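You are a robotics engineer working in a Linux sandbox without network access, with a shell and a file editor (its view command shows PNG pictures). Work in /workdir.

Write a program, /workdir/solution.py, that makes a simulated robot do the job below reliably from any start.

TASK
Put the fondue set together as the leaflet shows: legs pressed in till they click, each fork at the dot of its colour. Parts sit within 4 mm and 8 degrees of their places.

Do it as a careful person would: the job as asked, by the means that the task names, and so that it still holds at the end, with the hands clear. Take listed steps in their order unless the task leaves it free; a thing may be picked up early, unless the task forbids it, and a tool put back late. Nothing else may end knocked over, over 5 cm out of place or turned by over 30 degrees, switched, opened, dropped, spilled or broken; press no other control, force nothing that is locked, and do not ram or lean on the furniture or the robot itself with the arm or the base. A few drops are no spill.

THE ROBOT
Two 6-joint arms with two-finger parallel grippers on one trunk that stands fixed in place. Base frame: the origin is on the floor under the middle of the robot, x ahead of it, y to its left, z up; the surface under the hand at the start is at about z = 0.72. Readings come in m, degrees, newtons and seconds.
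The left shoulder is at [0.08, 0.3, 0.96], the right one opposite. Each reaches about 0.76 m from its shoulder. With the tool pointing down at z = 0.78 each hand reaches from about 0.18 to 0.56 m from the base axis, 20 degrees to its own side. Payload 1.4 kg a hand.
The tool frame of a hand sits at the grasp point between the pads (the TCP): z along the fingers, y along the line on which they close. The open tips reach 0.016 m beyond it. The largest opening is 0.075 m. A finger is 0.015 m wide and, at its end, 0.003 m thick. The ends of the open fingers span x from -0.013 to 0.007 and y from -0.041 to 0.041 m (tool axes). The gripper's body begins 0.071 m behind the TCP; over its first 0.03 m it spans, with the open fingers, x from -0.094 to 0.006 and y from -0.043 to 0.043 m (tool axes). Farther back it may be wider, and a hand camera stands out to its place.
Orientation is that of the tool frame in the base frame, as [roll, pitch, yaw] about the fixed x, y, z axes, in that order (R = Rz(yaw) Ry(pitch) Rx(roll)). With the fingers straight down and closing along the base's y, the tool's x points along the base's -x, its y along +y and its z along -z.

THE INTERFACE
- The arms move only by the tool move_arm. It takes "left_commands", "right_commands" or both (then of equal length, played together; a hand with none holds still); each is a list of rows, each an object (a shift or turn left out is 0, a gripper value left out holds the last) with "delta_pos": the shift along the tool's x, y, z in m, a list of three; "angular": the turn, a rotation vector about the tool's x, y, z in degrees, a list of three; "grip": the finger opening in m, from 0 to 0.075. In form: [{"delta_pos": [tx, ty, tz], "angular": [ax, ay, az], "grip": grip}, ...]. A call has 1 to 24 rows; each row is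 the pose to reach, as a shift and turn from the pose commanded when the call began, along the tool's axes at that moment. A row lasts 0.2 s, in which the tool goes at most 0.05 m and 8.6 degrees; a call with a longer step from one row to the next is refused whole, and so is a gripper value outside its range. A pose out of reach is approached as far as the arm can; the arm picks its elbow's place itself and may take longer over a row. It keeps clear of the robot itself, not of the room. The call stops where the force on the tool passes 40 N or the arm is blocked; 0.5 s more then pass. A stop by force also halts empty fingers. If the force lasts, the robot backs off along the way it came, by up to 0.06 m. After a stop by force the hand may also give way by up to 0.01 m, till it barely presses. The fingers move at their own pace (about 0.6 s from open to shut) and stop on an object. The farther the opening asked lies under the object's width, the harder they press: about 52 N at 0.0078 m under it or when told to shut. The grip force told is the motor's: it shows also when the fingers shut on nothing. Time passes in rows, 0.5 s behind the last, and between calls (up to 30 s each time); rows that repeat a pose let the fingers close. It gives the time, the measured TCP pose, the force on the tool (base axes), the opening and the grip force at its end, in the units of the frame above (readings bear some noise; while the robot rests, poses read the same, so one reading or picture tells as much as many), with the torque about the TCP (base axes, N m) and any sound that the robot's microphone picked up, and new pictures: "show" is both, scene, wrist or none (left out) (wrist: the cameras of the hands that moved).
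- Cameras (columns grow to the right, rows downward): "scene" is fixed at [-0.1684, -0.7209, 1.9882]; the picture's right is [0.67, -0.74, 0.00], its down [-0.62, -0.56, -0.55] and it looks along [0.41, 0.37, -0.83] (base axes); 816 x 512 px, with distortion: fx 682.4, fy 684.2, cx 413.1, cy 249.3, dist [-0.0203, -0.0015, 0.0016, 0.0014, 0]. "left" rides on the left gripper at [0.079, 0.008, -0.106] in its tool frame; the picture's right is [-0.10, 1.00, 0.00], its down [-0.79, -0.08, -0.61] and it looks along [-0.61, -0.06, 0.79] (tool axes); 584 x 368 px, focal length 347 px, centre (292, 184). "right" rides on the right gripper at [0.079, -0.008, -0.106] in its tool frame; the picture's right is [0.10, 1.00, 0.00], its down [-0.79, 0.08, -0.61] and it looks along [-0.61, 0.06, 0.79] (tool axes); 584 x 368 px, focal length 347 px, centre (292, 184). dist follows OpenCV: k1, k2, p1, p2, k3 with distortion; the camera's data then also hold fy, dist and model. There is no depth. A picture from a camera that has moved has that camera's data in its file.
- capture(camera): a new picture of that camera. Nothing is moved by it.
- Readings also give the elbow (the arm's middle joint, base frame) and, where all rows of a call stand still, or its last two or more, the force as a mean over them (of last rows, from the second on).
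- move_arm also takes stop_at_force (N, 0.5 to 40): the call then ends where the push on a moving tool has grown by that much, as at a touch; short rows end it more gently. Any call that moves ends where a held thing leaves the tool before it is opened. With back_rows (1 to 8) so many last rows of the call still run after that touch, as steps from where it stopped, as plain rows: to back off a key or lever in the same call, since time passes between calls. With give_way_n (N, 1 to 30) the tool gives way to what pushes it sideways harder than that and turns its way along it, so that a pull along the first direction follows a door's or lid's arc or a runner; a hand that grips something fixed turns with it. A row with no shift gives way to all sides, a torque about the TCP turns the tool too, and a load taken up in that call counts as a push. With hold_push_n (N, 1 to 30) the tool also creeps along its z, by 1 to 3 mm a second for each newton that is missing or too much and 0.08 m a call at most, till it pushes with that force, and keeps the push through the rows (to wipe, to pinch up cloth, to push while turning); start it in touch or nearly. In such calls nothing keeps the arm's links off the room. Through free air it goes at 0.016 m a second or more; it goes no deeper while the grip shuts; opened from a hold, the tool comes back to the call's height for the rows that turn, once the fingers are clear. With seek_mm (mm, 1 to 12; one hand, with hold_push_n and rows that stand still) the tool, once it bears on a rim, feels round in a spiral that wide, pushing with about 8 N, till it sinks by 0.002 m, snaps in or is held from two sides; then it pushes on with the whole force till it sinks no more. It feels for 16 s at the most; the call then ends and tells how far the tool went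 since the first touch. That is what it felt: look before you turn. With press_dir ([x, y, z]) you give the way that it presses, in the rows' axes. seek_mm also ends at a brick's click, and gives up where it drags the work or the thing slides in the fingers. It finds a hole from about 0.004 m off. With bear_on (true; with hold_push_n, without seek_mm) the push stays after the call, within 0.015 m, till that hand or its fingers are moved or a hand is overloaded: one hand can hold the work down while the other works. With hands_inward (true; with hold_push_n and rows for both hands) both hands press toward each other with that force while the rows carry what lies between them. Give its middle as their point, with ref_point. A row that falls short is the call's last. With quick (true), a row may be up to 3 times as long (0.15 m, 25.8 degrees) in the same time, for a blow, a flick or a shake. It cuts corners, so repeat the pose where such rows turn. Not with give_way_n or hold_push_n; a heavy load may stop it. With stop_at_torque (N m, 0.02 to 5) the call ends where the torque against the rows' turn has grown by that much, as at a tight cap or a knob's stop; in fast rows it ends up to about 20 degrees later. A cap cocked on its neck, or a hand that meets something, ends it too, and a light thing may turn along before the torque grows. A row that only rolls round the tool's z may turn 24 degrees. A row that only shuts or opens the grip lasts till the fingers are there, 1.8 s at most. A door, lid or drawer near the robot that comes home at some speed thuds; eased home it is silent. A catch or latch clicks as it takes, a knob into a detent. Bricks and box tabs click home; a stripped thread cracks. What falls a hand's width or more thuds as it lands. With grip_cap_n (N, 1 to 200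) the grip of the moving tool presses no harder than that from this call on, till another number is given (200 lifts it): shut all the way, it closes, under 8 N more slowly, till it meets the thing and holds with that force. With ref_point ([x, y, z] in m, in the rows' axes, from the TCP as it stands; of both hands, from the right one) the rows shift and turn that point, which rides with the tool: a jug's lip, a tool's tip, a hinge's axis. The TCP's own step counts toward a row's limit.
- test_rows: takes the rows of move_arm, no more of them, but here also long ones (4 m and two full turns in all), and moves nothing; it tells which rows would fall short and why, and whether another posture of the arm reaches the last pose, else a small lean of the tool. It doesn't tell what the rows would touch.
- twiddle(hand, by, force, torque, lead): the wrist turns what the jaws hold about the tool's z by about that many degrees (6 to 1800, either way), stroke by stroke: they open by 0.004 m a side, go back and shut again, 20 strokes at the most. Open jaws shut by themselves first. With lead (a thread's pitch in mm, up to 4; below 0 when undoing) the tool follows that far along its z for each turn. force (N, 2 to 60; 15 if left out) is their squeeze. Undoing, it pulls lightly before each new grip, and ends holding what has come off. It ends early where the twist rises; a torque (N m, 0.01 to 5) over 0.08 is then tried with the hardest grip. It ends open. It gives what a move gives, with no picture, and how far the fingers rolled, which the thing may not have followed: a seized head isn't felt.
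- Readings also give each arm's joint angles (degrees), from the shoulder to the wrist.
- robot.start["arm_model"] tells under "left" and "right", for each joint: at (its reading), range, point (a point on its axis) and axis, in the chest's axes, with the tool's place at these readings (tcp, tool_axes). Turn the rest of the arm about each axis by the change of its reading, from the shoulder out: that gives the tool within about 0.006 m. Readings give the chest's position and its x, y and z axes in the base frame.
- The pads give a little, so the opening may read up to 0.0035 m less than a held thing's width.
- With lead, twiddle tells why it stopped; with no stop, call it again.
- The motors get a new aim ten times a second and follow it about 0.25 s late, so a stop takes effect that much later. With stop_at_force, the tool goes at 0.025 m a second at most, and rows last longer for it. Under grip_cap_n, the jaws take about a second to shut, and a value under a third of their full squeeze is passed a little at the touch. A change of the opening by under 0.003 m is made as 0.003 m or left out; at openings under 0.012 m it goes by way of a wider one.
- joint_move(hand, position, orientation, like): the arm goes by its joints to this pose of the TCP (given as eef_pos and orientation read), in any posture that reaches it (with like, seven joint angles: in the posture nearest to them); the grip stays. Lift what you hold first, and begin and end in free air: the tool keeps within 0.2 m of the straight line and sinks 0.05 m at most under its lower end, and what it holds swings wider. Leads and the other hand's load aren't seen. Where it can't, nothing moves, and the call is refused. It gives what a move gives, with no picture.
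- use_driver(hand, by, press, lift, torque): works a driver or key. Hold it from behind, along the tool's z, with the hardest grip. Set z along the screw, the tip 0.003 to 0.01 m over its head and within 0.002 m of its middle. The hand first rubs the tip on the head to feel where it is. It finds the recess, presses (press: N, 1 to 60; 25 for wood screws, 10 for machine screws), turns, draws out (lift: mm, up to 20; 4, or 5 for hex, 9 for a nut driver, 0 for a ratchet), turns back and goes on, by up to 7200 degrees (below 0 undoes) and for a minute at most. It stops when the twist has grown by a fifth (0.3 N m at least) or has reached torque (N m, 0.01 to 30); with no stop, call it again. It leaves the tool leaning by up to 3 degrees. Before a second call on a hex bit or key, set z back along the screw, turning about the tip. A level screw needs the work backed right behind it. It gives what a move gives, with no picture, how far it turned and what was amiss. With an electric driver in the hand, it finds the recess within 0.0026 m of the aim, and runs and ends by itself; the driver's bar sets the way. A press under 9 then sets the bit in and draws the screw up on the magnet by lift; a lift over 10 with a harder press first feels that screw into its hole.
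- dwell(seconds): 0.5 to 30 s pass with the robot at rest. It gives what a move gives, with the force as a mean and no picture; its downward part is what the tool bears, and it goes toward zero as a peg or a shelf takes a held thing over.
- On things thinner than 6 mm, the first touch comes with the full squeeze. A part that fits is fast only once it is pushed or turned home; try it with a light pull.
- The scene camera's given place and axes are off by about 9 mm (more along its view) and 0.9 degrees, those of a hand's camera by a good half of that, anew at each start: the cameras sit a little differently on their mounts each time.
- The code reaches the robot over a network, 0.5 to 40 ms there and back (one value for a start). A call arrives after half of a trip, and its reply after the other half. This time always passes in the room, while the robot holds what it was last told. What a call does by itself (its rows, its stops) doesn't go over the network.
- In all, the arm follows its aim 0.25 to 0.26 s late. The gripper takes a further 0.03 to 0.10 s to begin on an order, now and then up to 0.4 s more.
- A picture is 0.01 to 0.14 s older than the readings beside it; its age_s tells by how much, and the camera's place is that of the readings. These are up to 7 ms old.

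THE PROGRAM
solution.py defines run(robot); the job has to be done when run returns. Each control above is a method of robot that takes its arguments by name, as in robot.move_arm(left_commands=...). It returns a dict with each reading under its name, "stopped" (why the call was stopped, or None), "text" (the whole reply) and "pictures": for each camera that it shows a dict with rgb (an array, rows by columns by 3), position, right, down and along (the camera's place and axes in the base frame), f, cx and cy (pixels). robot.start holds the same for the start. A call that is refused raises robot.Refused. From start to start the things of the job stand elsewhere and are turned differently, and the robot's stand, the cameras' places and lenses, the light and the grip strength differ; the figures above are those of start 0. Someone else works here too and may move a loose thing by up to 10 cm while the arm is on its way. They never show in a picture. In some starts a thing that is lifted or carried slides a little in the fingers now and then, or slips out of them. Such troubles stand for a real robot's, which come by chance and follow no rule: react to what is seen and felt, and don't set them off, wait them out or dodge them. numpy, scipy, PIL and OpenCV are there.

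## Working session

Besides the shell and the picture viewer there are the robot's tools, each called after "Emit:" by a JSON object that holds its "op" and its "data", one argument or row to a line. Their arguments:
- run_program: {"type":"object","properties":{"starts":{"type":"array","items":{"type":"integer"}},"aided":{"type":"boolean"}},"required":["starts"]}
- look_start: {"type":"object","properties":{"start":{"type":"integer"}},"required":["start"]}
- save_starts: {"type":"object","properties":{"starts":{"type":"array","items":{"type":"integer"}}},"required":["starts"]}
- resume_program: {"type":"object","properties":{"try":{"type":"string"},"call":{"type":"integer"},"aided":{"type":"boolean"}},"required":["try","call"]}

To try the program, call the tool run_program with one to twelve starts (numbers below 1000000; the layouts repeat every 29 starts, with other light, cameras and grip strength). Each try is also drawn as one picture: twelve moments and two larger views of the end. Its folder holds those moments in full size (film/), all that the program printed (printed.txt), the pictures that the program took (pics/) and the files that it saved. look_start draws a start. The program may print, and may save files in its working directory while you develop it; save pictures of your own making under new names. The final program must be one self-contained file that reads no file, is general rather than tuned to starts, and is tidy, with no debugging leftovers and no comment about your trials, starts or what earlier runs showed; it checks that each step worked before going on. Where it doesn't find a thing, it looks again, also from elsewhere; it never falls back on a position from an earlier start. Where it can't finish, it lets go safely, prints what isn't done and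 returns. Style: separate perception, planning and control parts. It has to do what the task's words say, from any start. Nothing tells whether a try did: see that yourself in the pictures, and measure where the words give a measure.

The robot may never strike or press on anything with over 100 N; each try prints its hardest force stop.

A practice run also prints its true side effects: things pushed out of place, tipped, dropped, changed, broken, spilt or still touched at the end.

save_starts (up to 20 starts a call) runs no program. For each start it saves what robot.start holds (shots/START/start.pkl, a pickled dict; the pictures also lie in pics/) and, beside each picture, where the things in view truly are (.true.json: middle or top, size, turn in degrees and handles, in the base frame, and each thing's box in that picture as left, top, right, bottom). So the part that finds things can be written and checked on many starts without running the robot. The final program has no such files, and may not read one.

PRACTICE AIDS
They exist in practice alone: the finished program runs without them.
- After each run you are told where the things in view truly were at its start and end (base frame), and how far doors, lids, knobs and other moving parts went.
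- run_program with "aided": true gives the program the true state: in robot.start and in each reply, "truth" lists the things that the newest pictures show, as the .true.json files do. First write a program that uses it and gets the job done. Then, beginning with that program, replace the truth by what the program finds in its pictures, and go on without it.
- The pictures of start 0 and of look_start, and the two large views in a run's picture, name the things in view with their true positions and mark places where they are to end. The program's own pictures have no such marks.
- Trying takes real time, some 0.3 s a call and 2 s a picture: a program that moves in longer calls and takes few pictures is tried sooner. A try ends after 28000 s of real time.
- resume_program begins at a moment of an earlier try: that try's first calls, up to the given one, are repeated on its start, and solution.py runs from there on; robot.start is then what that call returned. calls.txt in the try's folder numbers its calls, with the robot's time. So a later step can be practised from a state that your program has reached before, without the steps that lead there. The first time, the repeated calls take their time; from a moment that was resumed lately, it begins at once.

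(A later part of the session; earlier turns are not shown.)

View /workdir/v/a.png

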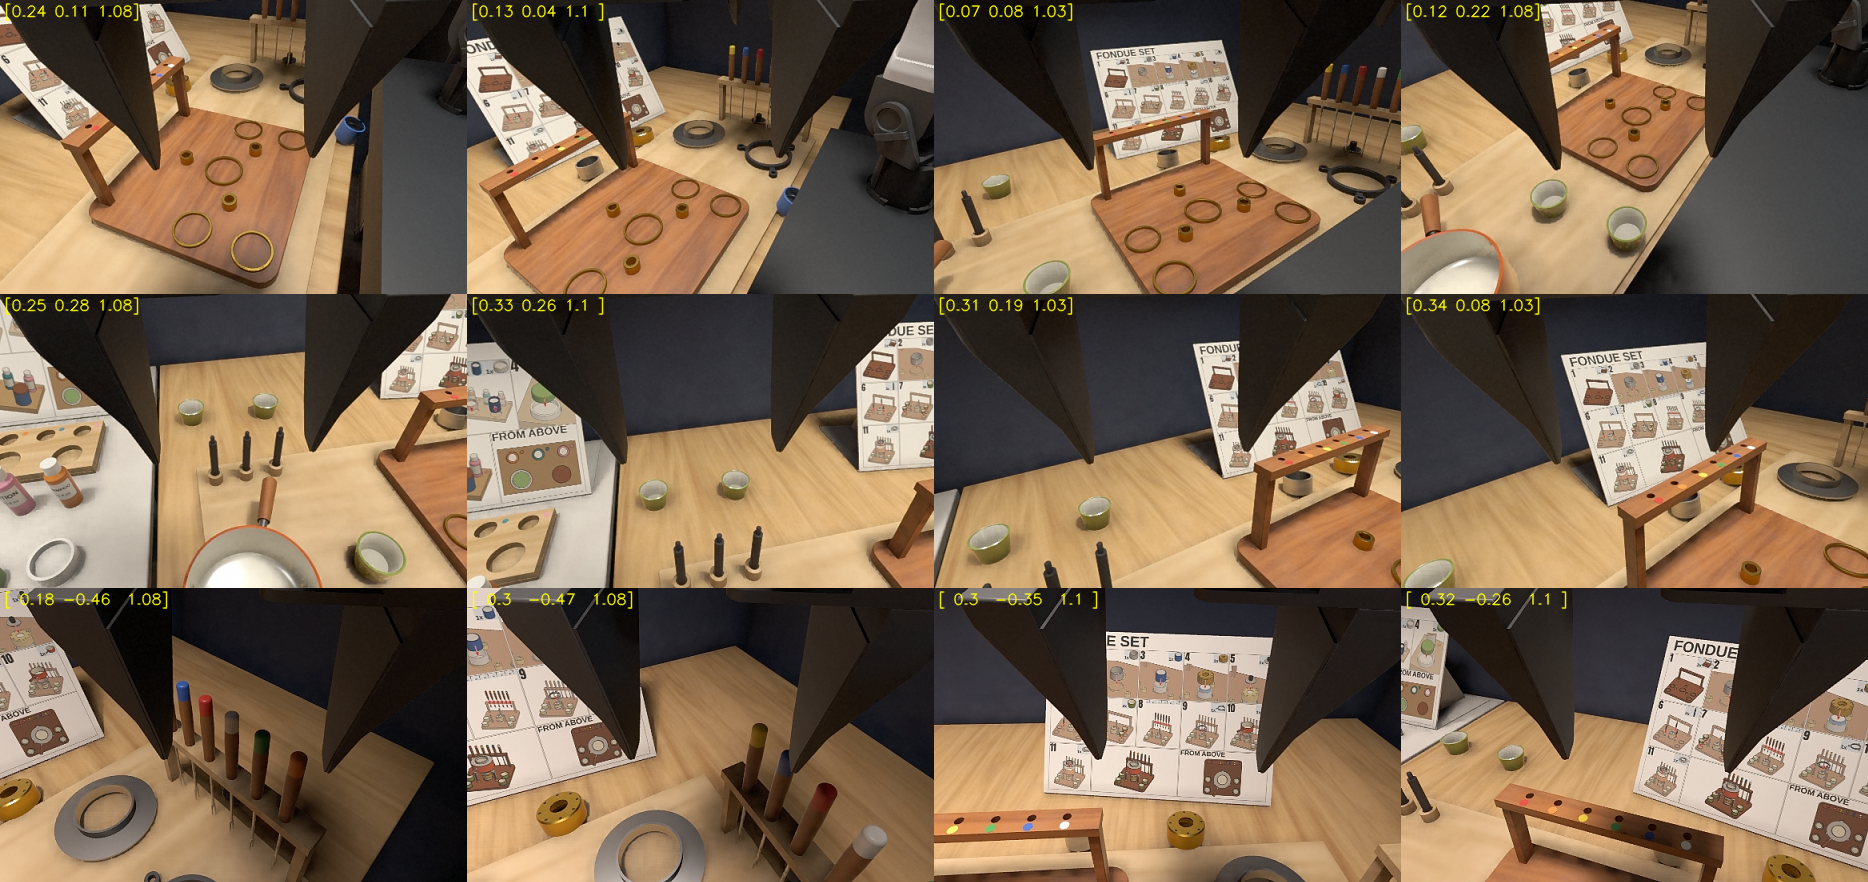

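```bash
cd /workdir; ls; wc -l src/*.py
```

```text
__pycache__
base_fit.pkl
base_fit2.pkl
dev.py
devworld.py
exp0.py
fit_base.py
fit_base2.py
fit_base3.py
fit_finger.py
fit_finger2.py
fit_kin.py
fit_kin2.py
fit_parts.py
fit_parts2.py
kin0.py
kinrows.pkl
layouts.py
mont.py
o1.txt
o2.txt
old
pics
runs
shots
solution.py
src
start0
t1.py
t2.py
t3.py
tools.py
v
v17.pkl
  297 src/a_geometry.py
  230 src/b_arm.py
  179 src/c_models.py
  195 src/d_edges.py
   72 src/e_perception.py
  242 src/f_planning.py
  117 src/g_control.py
  117 src/h_eyes.py
 1449 total
```

```bash
cd /workdir; cat src/a_geometry.py src/b_arm.py
```

```text
import re
from dataclasses import dataclass, field
from functools import cached_property
from itertools import combinations, permutations, product

import cv2
import numpy as np
from scipy.sparse.csgraph import dijkstra
from scipy.spatial import ConvexHull
from scipy.spatial.transform import Rotation

# =============================================================================
# Geometry: poses are 4x4 matrices, lengths are in metres, angles in degrees
# =============================================================================

MM = 0.001
UP = np.array([0.0, 0.0, 1.0])


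def turn(vector):
    """Rotation matrix of a rotation vector given in degrees."""
    return cv2.Rodrigues(np.radians(np.asarray(vector, float)))[0]


def turn_of(R):
    """Rotation vector, in degrees, of a rotation matrix."""
    return Rotation.from_matrix(R).as_rotvec(degrees=True)


def _rotation(angle, i, j):
    R = np.tile(np.eye(3), np.shape(angle) + (1, 1))
    R[..., i, i] = R[..., j, j] = np.cos(np.radians(angle))
    R[..., j, i] = np.sin(np.radians(angle))
    R[..., i, j] = -R[..., j, i]
    return R


def rot_x(angle):
    return _rotation(angle, 1, 2)


def rot_y(angle):
    return _rotation(angle, 2, 0)


def rot_z(angle):
    return _rotation(angle, 0, 1)


def pose(R=np.eye(3), p=(0, 0, 0)):
    T = np.zeros(np.broadcast_shapes(np.shape(R)[:-2], np.shape(p)[:-1]) + (4, 4))
    T[..., :3, :3], T[..., :3, 3], T[..., 3, 3] = R, p, 1
    return T


def inverse(T):
    return pose(T[:3, :3].T, -T[:3, :3].T @ T[:3, 3])


def apply(T, points):
    """Points carried by a pose, or by each of a stack of poses."""
    return np.asarray(points) @ np.swapaxes(T[..., :3, :3], -1, -2) + (T[:3, 3] if T.ndim == 2 else T[:, None, :3, 3])


def shifted(T, shift):
    return pose(T[..., :3, :3], T[..., :3, 3] + shift)


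def raised(T, height):
    return shifted(T, UP * height)


def nudged(T, step):
    """T after a step: a shift and a turn (radians) about its origin, both in world axes."""
    return pose(cv2.Rodrigues(np.asarray(step[3:], float))[0] @ T[:3, :3], T[:3, 3] + step[:3])


def step_between(A, B):
    """The step that nudges A to B."""
    return np.r_[B[:3, 3] - A[:3, 3], np.radians(turn_of(B[:3, :3] @ A[:3, :3].T))]


def between(A, B, share):
    return nudged(A, step_between(A, B) * share)


def apart(A, B):
    """The distance and the angle between two poses."""
    step = step_between(A, B)
    return norm(step[:3]), np.degrees(norm(step[3:]))


def norm(v, axis=None):
    return np.linalg.norm(v, axis=axis)


def unit(v):
    return v / np.maximum(np.linalg.norm(v, axis=-1, keepdims=True), 1e-12)


def wrap(angle, period=360.0):
    return (angle + period / 2) % period - period / 2


def bearing(v):
    return np.degrees(np.arctan2(v[..., 1], v[..., 0]))


def heading(angle):
    return np.array([np.cos(np.radians(angle)), np.sin(np.radians(angle)), 0.0])


def yaw_of(T):
    return bearing(T[:3, 0])


def tilt_of(T):
    return np.degrees(np.arccos(np.clip(T[2, 2], -1, 1)))


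def align(a, b):
    """The least rotation that takes direction a to direction b."""
    a, b = unit(np.asarray(a, float)), unit(np.asarray(b, float))
    axis = np.cross(a, b)
    if norm(axis) < 1e-9:
        return np.eye(3) if a @ b > 0 else turn(180 * unit(np.cross(a, [0.3, 0.5, 0.8])))
    return turn(unit(axis) * np.degrees(np.arctan2(norm(axis), a @ b)))


def lattice(reach, step, axes=np.eye(3)):
    """Shifts on a grid that reaches so far along each of the axes."""
    ticks = [np.arange(-np.floor(r / s + 1e-6), np.floor(r / s + 1e-6) + 1) * s
             for r, s in zip(np.broadcast_to(reach, 3), np.broadcast_to(step, 3))]
    return np.stack(np.meshgrid(*ticks, indexing="ij"), -1).reshape(-1, 3) @ np.transpose(axes)


class Body:
    """Something with a shape and a pose."""

    def __init__(self, shape, T, name=""):
        self.shape, self.pose, self.name = shape, T, name

    def at(self, T):
        return Body(self.shape, T, self.name)

    @property
    def place(self):
        return self.pose[:3, 3]

    @property
    def middle(self):
        return apply(self.pose, self.shape.bounds.mean(0))


class Shape:
    """A rigid body made of tubes and convex blocks, with the edges that a camera can see on it.

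    The builder methods take millimetres; everything else is in metres.
    """

    def __init__(self):
        self.tubes, self.blocks, self.walls = [], [], []
        self.points, self.tangents = np.zeros((0, 3)), np.zeros((0, 3))
        self.spacing = np.zeros(0)

    def _edge(self, points, tangents, length):
        self.points = np.vstack([self.points, points])
        self.tangents = np.vstack([self.tangents, tangents])
        self.spacing = np.r_[self.spacing, np.full(len(points), length / len(points))]
        return self

    def circle(self, z, r, at=(0, 0), frame=np.eye(4), arc=(0, 360)):
        span = np.radians(arc[1] - arc[0])
        count = 8 * int(np.clip(round(span * r / 18), 2, 12))
        a = np.radians(arc[0]) + span * (np.arange(count) + 0.5) / count
        points = np.c_[at[0] + r * np.cos(a), at[1] + r * np.sin(a), np.full(count, z)] * MM
        tangents = np.c_[-np.sin(a), np.cos(a), 0 * a]
        return self._edge(apply(frame, points), tangents @ frame[:3, :3].T, span * r * MM)

    def line(self, *corners, frame=np.eye(4)):
        corners = apply(frame, np.array(corners, float) * MM)
        for a, b in zip(corners, corners[1:]):
            count = 4 * int(np.clip(round(norm(b - a) / 0.012), 1, 10))
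            along = (np.arange(count)[:, None] + 0.5) / count
            self._edge(a + (b - a) * along, np.tile(unit(b - a), (count, 1)), norm(b - a))
        return self

    def tube(self, z, r, hole=0, at=(0, 0), frame=np.eye(4), edges="TtBw"):
        """A cone or cylinder over the heights z. Edges: T/B outer top/bottom, t/b inner, w wall."""
        r, hole = np.broadcast_to(r, 2), np.broadcast_to(hole, 2)
        for letter, height, radius in zip("BTbt", [*z, *z], [*r, *hole]):
            if letter in edges and radius > 0:
                self.circle(height, radius, at, frame)
        centred = frame @ pose(p=(at[0] * MM, at[1] * MM, 0))
        self.tubes.append((inverse(centred), np.r_[z, r, hole] * MM))
        if "w" in edges:
            self.walls.append((centred, np.r_[z, r] * MM))
        return self

    def block(self, corners, frame=np.eye(4)):
        corners = apply(frame, np.array(corners, float) * MM)
        planes = np.unique(ConvexHull(corners).equations.round(7), axis=0)
        self.blocks.append((planes, corners))
        return self

    def box(self, x, y, z, frame=np.eye(4), edges=True):
        corners = list(product(x, y, z))
        if edges:
            for i, bit in product(range(8), (1, 2, 4)):
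                if not i & bit:
                    self.line(corners[i], corners[i | bit], frame=frame)
        return self.block(corners, frame)

    @cached_property
    def skin(self):
        """Points all over the outside of the body."""
        points = []
        for frame, (z0, z1, r0, r1, _, _) in self.tubes:
            for share in np.linspace(0, 1, 2 + int((z1 - z0) / 0.012)):
                r = r0 + (r1 - r0) * share
                a = np.linspace(0, 2 * np.pi, 4 + int(r / 0.0015), endpoint=False)
                ring = np.c_[r * np.cos(a), r * np.sin(a), 0 * a + z0 + (z1 - z0) * share]
                points.append(apply(inverse(frame), ring))
        for _, corners in self.blocks:
            points += [np.linspace(a, b, 2 + int(norm(b - a) / 0.015)) for a, b in combinations(corners, 2)]
        return np.unique(np.vstack(points).round(5), axis=0)

    @cached_property
    def bounds(self):
        return np.array([self.skin.min(0) - MM, self.skin.max(0) + MM])

    def outline(self, eye):
        """Edge points, their tangents and spacing, with the walls' outlines as seen from the eye."""
        points, tangents, spacing = [self.points], [self.tangents], [self.spacing]
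        for frame, (z0, z1, r0, r1) in self.walls:
            e = (eye - frame[:3, 3]) @ frame[:3, :3]
            cosine = (r0 + (r1 - r0) * (e[2] - z0) / (z1 - z0)) / max(np.hypot(e[0], e[1]), 1e-6)
            if abs(cosine) > 0.97:
                continue
            count = int(np.clip((z1 - z0) / 0.002, 3, 30))
            along = (np.arange(count)[:, None] + 0.5) / count
            for side in (1, -1):
                out = heading(bearing(e) + side * np.degrees(np.arccos(cosine)))
                a, b = apply(frame, [out * r0 + UP * z0, out * r1 + UP * z1])
                points.append(a + (b - a) * along)
                tangents.append(np.tile(unit(b - a), (count, 1)))
                spacing.append(np.full(count, (z1 - z0) / count))
        return np.vstack(points), np.vstack(tangents), np.concatenate(spacing)

    def hides(self, eye, points, grow=-0.3 * MM):
        """Which points lie behind this body, grown by a margin, as seen from the eye."""
        hidden = np.zeros(len(points), bool)
        for frame, (z0, z1, r0, r1, h0, h1) in self.tubes:
            p = apply(frame, points)
            d = apply(frame, eye) - p
            dz = np.where(np.abs(d[:, 2]) < 1e-9, 1e-9, d[:, 2])
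            ta, tb = (z0 - grow - p[:, 2]) / dz, (z1 + grow - p[:, 2]) / dz
            t0, t1 = np.maximum(np.minimum(ta, tb), 0), np.minimum(np.maximum(ta, tb), 1)
            slope = (r1 - r0) / (z1 - z0)
            r, dr = r0 + grow + slope * (p[:, 2] - z0), slope * dz
            a = d[:, 0] ** 2 + d[:, 1] ** 2 - dr ** 2
            b = p[:, 0] * d[:, 0] + p[:, 1] * d[:, 1] - r * dr
            t = np.array([t0, t1, np.clip(-b / np.where(np.abs(a) < 1e-12, 1e-12, a), t0, t1)])
            radial = np.hypot(p[:, 0] + t * d[:, 0], p[:, 1] + t * d[:, 1])
            hit = (t0 < t1) & (radial < r + t * dr).any(0)
            if h0 or h1:
                hit &= (radial > h0 - grow + (h1 - h0) * (p[:, 2] + t * dz - z0) / (z1 - z0)).any(0)
            hidden |= hit
        for planes, _ in self.blocks:
            outside = points @ planes[:, :3].T + planes[:, 3] - grow
            rate = (eye - points) @ planes[:, :3].T
            t = -outside / np.where(np.abs(rate) < 1e-12, 1e-12, rate)
            enter = np.where(rate <= -1e-12, t, 0).max(1, initial=0)
            leave = np.where(rate > -1e-12, t, 1).min(1, initial=1)
            hidden |= enter < leave
        return hidden

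    def distance(self, points):
        """Distance from each point to the body, below zero inside it."""
        best = np.full(len(points), np.inf)
        for frame, (z0, z1, r0, r1, h0, h1) in self.tubes:
            p = apply(frame, points)
            share = np.clip((p[:, 2] - z0) / (z1 - z0), 0, 1)
            radial = np.hypot(p[:, 0], p[:, 1])
            across = radial - r0 - (r1 - r0) * share
            if h0 or h1:
                across = np.maximum(across, h0 + (h1 - h0) * share - radial)
            along = np.maximum(z0 - p[:, 2], p[:, 2] - z1)
            outside = np.hypot(np.maximum(across, 0), np.maximum(along, 0))
            best = np.minimum(best, outside + np.minimum(np.maximum(across, along), 0))
        for planes, _ in self.blocks:
            outside = points @ planes[:, :3].T + planes[:, 3]
            worst = outside.max(1)
            if len(planes) == 6:
                worst = np.where(worst > 0, norm(np.maximum(outside, 0), axis=1), worst)
            best = np.minimum(best, worst)
        return best
from a_geometry import *

# =============================================================================
# The robot: kinematics, the shape of a hand, and the errors of its readings
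# =============================================================================

SIDES = ("left", "right")
SIGN = {"left": -1, "right": 1}
SHOULDER = {"left": np.array([0.06, 0.3, 0.96]), "right": np.array([0.06, -0.3, 0.96])}
JOINT_LOW = np.array([-148, -88, 2, -88, 2, -118.0])
JOINT_HIGH = np.array([173, 118, 175, 88, 178, 118.0])
SHOULDER_OUT, UPPER_ARM, FOREARM, WRIST = 0.02, 0.264, np.array([0.245, 0, 0.06]), 0.0739
WRIST_TO_TCP = np.array([0.0437, 0, 0.1664])
FINGERS_DOWN = np.diag([-1.0, 1.0, -1.0])
OPEN = 0.075
CAMERA_MOUNT = {"left": pose(turn([-28.47, -31.38, 91.60]), [0.0794, 0.0081, -0.106]),
                "right": pose(turn([-30.58, -27.78, 81.25]), [0.0790, -0.0078, -0.106])}


def other(side):
    return "left" if side == "right" else "right"


def attitude(azimuth, tilt, roll=0.0):
    """Fingers leaning out by tilt toward the azimuth; without roll they close level."""
    return rot_z(azimuth) @ rot_y(-tilt) @ rot_z(roll) @ FINGERS_DOWN


def forward(side, q):
    """The tool's pose, the places of shoulder, elbow and both wrist joints, and the wrist's axes."""
    s, q = SIGN[side], np.moveaxis(np.asarray(q, float), -1, 0)
    swing = rot_z(s * q[0])
    wrist = swing @ rot_y(q[1] + q[2] + q[3] - 180)
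    links = [swing[..., 0] * SHOULDER_OUT, (swing @ rot_y(q[1]))[..., 2] * UPPER_ARM,
             swing @ rot_y(q[1] + q[2] - 90) @ FOREARM, -WRIST * wrist[..., 2]]
    places = SHOULDER[side] + np.cumsum(links, 0)
    R = wrist @ rot_x(-s * (q[4] - 90)) @ rot_z(-s * q[5]) @ FINGERS_DOWN
    return pose(R, places[-1] + R @ WRIST_TO_TCP), places, wrist


def solve(side, T):
    """Joint angles for a tool pose, and the degrees that they have to spare (below zero: out of reach)."""
    s, R = SIGN[side], T[..., :3, :3]
    w = T[..., :3, 3] - R @ WRIST_TO_TCP - SHOULDER[side]
    swing = bearing(w)
    M = rot_z(-swing) @ R @ FINGERS_DOWN
    pitch = np.arctan2(M[..., 0, 2], M[..., 2, 2])
    r, z = np.hypot(w[..., 0], w[..., 1]) - SHOULDER_OUT + WRIST * np.sin(pitch), w[..., 2] + WRIST * np.cos(pitch)
    fore = np.hypot(FOREARM[0], FOREARM[2])
    cosine = (r * r + z * z - UPPER_ARM ** 2 - fore ** 2) / (2 * UPPER_ARM * fore)
    bend = np.arccos(np.clip(cosine, -1, 1))
    lift = np.arctan2(r, z) - np.arctan2(fore * np.sin(bend), UPPER_ARM + fore * np.cos(bend))
    elbow = bend + np.arctan2(FOREARM[2], FOREARM[0])
    q = np.degrees(np.stack([np.radians(s * swing), lift, elbow, pitch + np.pi - lift - elbow,
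                             np.pi / 2 + s * np.arcsin(np.clip(M[..., 1, 2], -1, 1)),
                             -s * np.arctan2(M[..., 1, 0], M[..., 1, 1])], -1))
    slack = np.minimum(q - JOINT_LOW, JOINT_HIGH - q).min(-1)
    return q, np.minimum(slack, (UPPER_ARM + fore - np.hypot(r, z)) / MM + 1.5)


def finger_outline(gap):
    """The edges of the fingers that the hand's own camera sees."""
    shape = Shape()
    for s in (1, -1):
        def at(*corners):
            return [(x, s * (gap / MM / 2 + y), z) for x, y, z in corners]
        shape.line(*at((5.5, 0, 15.4), (-5, 0, 15.5), (-17.3, 0, 1.8), (-43.3, 0, -38.4)))
        shape.line(*at((5.5, 0, 15.4), (5.5, 2.6, 15.4), (7, 6.5, -13.2), (8.7, 21.8, -54.2)))
        shape.block(at((3.5, 0, 14), (-5, 0, 14), (-17, 0, 1), (-43, 0, -39), (3, 0, -57), (3, 2, 5), (3, 15, -57)))
    return shape.box((-90, 7), (-70, 70), (-80, -65), edges=False)


def hand_solid(gap, whole=False):
    """What a hand hides: its fingers and their slide, and with whole also its motor and camera."""
    shape, half = Shape(), gap / MM / 2
    for s in (1, -1):
        def at(*corners):
            return [(x, s * (half + y), z) for x, y, z in corners]
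        waist = [(7, 6.5, -13.2), (7, 0, -13.2), (-27, 0, -13.2)]
        shape.block(at((5.5, 0, 15.6), (-5, 0, 15.6), (5.5, 2.6, 15.6), (-17.3, 0, 1.8), *waist))
        shape.block(at((8.7, 22, -54.2), (9, 24, -66), (9, 0, -66), (-62, 0, -66), (-62, 15, -66), *waist))
    width = max(half + 26, 45)
    shape.box((-94, 10), (-width, width), (-100, -64), edges=False)
    if whole:
        shape.tube((-200, -100), 33, at=(-45, 0), edges="").box((-15, 104), (-24, 24), (-136, -96), edges=False)
    return shape


FINGER_PROFILE = np.array([(5.5, 15.6), (-5, 15.6), (-18, 2), (-35, -18), (-52, -31), (-75, -42), (-96, -46),
                           (-96, -66), (9, -66), (7, -13)], float)       # x and z in the tool's frame, mm


def _finger_points():
    """Points on one finger whose pad lies at y = 0."""
    rim = [np.linspace(a, b, 1 + int(norm(b - a) / (4 if max(a[1], b[1]) > 0 else 8)), endpoint=False)
           for a, b in zip(FINGER_PROFILE, np.roll(FINGER_PROFILE, -1, 0))]
    face = [(x, z) for x in range(-1, -90, -8) for z in (9, 2, -6, -14, -24, -34, -46)
            if cv2.pointPolygonTest(FINGER_PROFILE.astype(np.float32), (x, z), True) > 3]
    x, z = np.vstack([*rim, face]).T
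    thickness = np.interp(z, (-66, -54, -13, 15.6), (25, 22, 6.5, 2.6))
    return np.vstack([np.c_[x, 0 * x, z], np.c_[x, thickness, z]]) * MM


def _hand_balls():
    """Centres and radii of the balls that cover a hand without its fingers."""
    slide = [(x, y, -70, 15) for x in np.linspace(-84, -3, 6) for y in np.linspace(-32, 32, 5)]
    motor = [(-45, 0, z, 32) for z in range(-95, -200, -20)]
    stick = [(x, 0, -122, 10) for x in range(-10, 80, 10)]
    camera = [(*(np.array([79.2, 0, -106]) + rot_y(-38) @ corner), 5)
              for corner in product((-7.5, 0, 7.5), (-16, -5, 5, 16), (-18, -4))]
    return np.array([*slide, *motor, *stick, *camera]) * MM


FINGER_POINTS, HAND_BALLS = _finger_points(), _hand_balls()


def hand_balls(gap):
    """Rows of x, y, z and radius that cover a hand with this opening, in the tool's frame."""
    finger = np.c_[FINGER_POINTS + (0, gap / 2, 0), np.zeros(len(FINGER_POINTS))]
    return np.vstack([finger, finger * (1, -1, 1, 1), HAND_BALLS])


def arm_balls(side, q):
    """For each row of joint angles, the balls that cover the arm from the elbow to the wrist's motor."""
    _, (_, elbow, knuckle, wrist), axes = forward(side, q)
    centres = [elbow + (knuckle - elbow) * share for share in np.linspace(0, 1, 7)]
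    centres += [(knuckle + wrist) / 2, wrist + axes[..., 0] * 0.05, wrist + axes[..., 0] * 0.075]
    centres = np.stack(centres, -2)
    return np.concatenate([centres, np.full(centres.shape[:-1] + (1,), 0.038)], -1)


TRUNK = Body(Shape().box((-100, 168), (-440, 440), (783, 858), edges=False)
             .tube((830, 2000), 40, at=(-40, 0), edges="")
             .tube((830, 1010), 70, at=(60, 300), edges="")
             .tube((830, 1010), 70, at=(60, -300), edges=""), np.eye(4), "trunk")


def arm_body(side, reading, tool, gap, margin=0.0):
    """The whole arm as one body, for the other arm to keep clear of and as a screen to its camera."""
    shape = hand_solid(gap, whole=True)
    _, places, axes = forward(side, solve(side, reading)[0])
    ends = apply(inverse(reading), [*places, places[-1] + axes[:, 0] * 0.095])
    for a, b in zip(ends, ends[1:]):
        shape.tube((-25, norm(b - a) / MM + 10), 40 + margin / MM, frame=pose(align(UP, b - a), a), edges="")
    if margin:
        shape.box((-96 - margin / MM, 100 + margin / MM), np.array([-1, 1]) * (gap / 2 + 0.025 + margin) / MM,
                  (-135, -60), edges=False)
    return Body(shape, tool, side + " arm")


class Calibration:
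    """Learns, from pictures of a known body, where one hand truly is for each reading."""

    SCATTER = np.r_[[1.0 * MM] * 3, np.radians([0.2] * 3)]     # what the model cannot explain

    def __init__(self, side):
        self.side = side
        self.mount = CAMERA_MOUNT[side]
        self.weights = np.zeros(self.basis(forward(side, [0, 0, 90, 60, 90, 0])[0]).shape[1])
        self.sightings = []

    def basis(self, T):
        """Pose errors from joint offsets, sag, gearing, the arm's footing and the camera's seat."""
        q = solve(self.side, T)[0]
        s, R = SIGN[self.side], T[:3, :3]
        _, places, wrist = forward(self.side, q)
        axes = np.array([s * UP, wrist[:, 1], wrist[:, 1], wrist[:, 1], -s * wrist[:, 0], s * R[:, 2]])
        origins = [SHOULDER[self.side], *places, places[-1]]
        joints = np.radians(np.vstack([np.cross(axes, T[:3, 3] - origins).T, axes.T]))
        lever = np.cross(np.eye(3), T[:3, 3] - SHOULDER[self.side]).T
        nothing = np.zeros((3, 3))
        return np.hstack([joints * [1, 1, 1, 2, 2.5, 3.5], joints * joints[2] * 95,
                          joints * (q - [30, 20, 90, 60, 90, 0]) / 150,
                          np.block([[np.eye(3) * 2.5 * MM, lever * 0.006], [nothing, np.eye(3) * 0.006]]),
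                          np.block([[R * 0.8 * MM, nothing], [nothing, R * 0.004]])])

    def truth(self, reading):
        return nudged(reading, self.basis(reading) @ self.weights)

    def reading(self, truth):
        T = truth
        for _ in range(3):
            T = nudged(truth, -self.basis(T) @ self.weights)
        return T

    def note(self, reading, camera, covariance):
        """Records that the camera was found at this pose, so surely, at this reading."""
        truth = camera @ inverse(self.mount)
        doubt = 3 * carried(truth[:3, 3] - camera[:3, 3]) @ covariance @ carried(truth[:3, 3] - camera[:3, 3]).T
        white = np.linalg.inv(np.linalg.cholesky(doubt + np.diag(self.SCATTER ** 2)))
        self.sightings.append([white, self.basis(reading), reading, truth])


def carried(lever):
    """Turns the step of a pose into the step of a point that rides with it at this lever."""
    carry = np.eye(6)
    carry[:3, 3:] = np.cross(np.eye(3), lever).T
    return carry


def learn(calibrations, landmark=None):
    """Fits the arms' errors to their sightings, trusting the odd ones less.

    A landmark, on which all sightings were taken, is shifted and turned on the table to suit them.
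    """
    size = len(calibrations[0].weights)
    total = size * len(calibrations) + 3
    rows = []
    for n, calibration in enumerate(calibrations):
        for white, basis, reading, truth in calibration.sightings:
            A = np.zeros((6, total))
            A[:, n * size:(n + 1) * size] = basis
            if landmark:
                A[:, -3:] = -carried(truth[:3, 3] - landmark.place)[:, [0, 1, 5]] * (0.03, 0.03, 0.1)
            rows.append((white @ A, white @ step_between(reading, truth)))
    if not rows:
        return
    A, y = (np.array(column) for column in zip(*rows))
    trust = np.ones(len(rows))
    for _ in range(5):
        weighted = (A * trust[:, None, None]).reshape(-1, total)
        x = np.linalg.solve(np.eye(total) + weighted.T @ A.reshape(-1, total), weighted.T @ y.ravel())
        trust = 1 / (1 + (norm(A @ x - y, axis=1) / 4) ** 4)
    for n, calibration in enumerate(calibrations):
        calibration.weights = x[n * size:(n + 1) * size]
    if landmark:
        before, landmark.pose = landmark.pose, nudged(landmark.pose, [0.03 * x[-3], 0.03 * x[-2], 0, 0, 0, 0.1 * x[-1]])
        for calibration in calibrations:
            for sighting in calibration.sightings:
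                sighting[3] = landmark.pose @ inverse(before) @ sighting[3]
```

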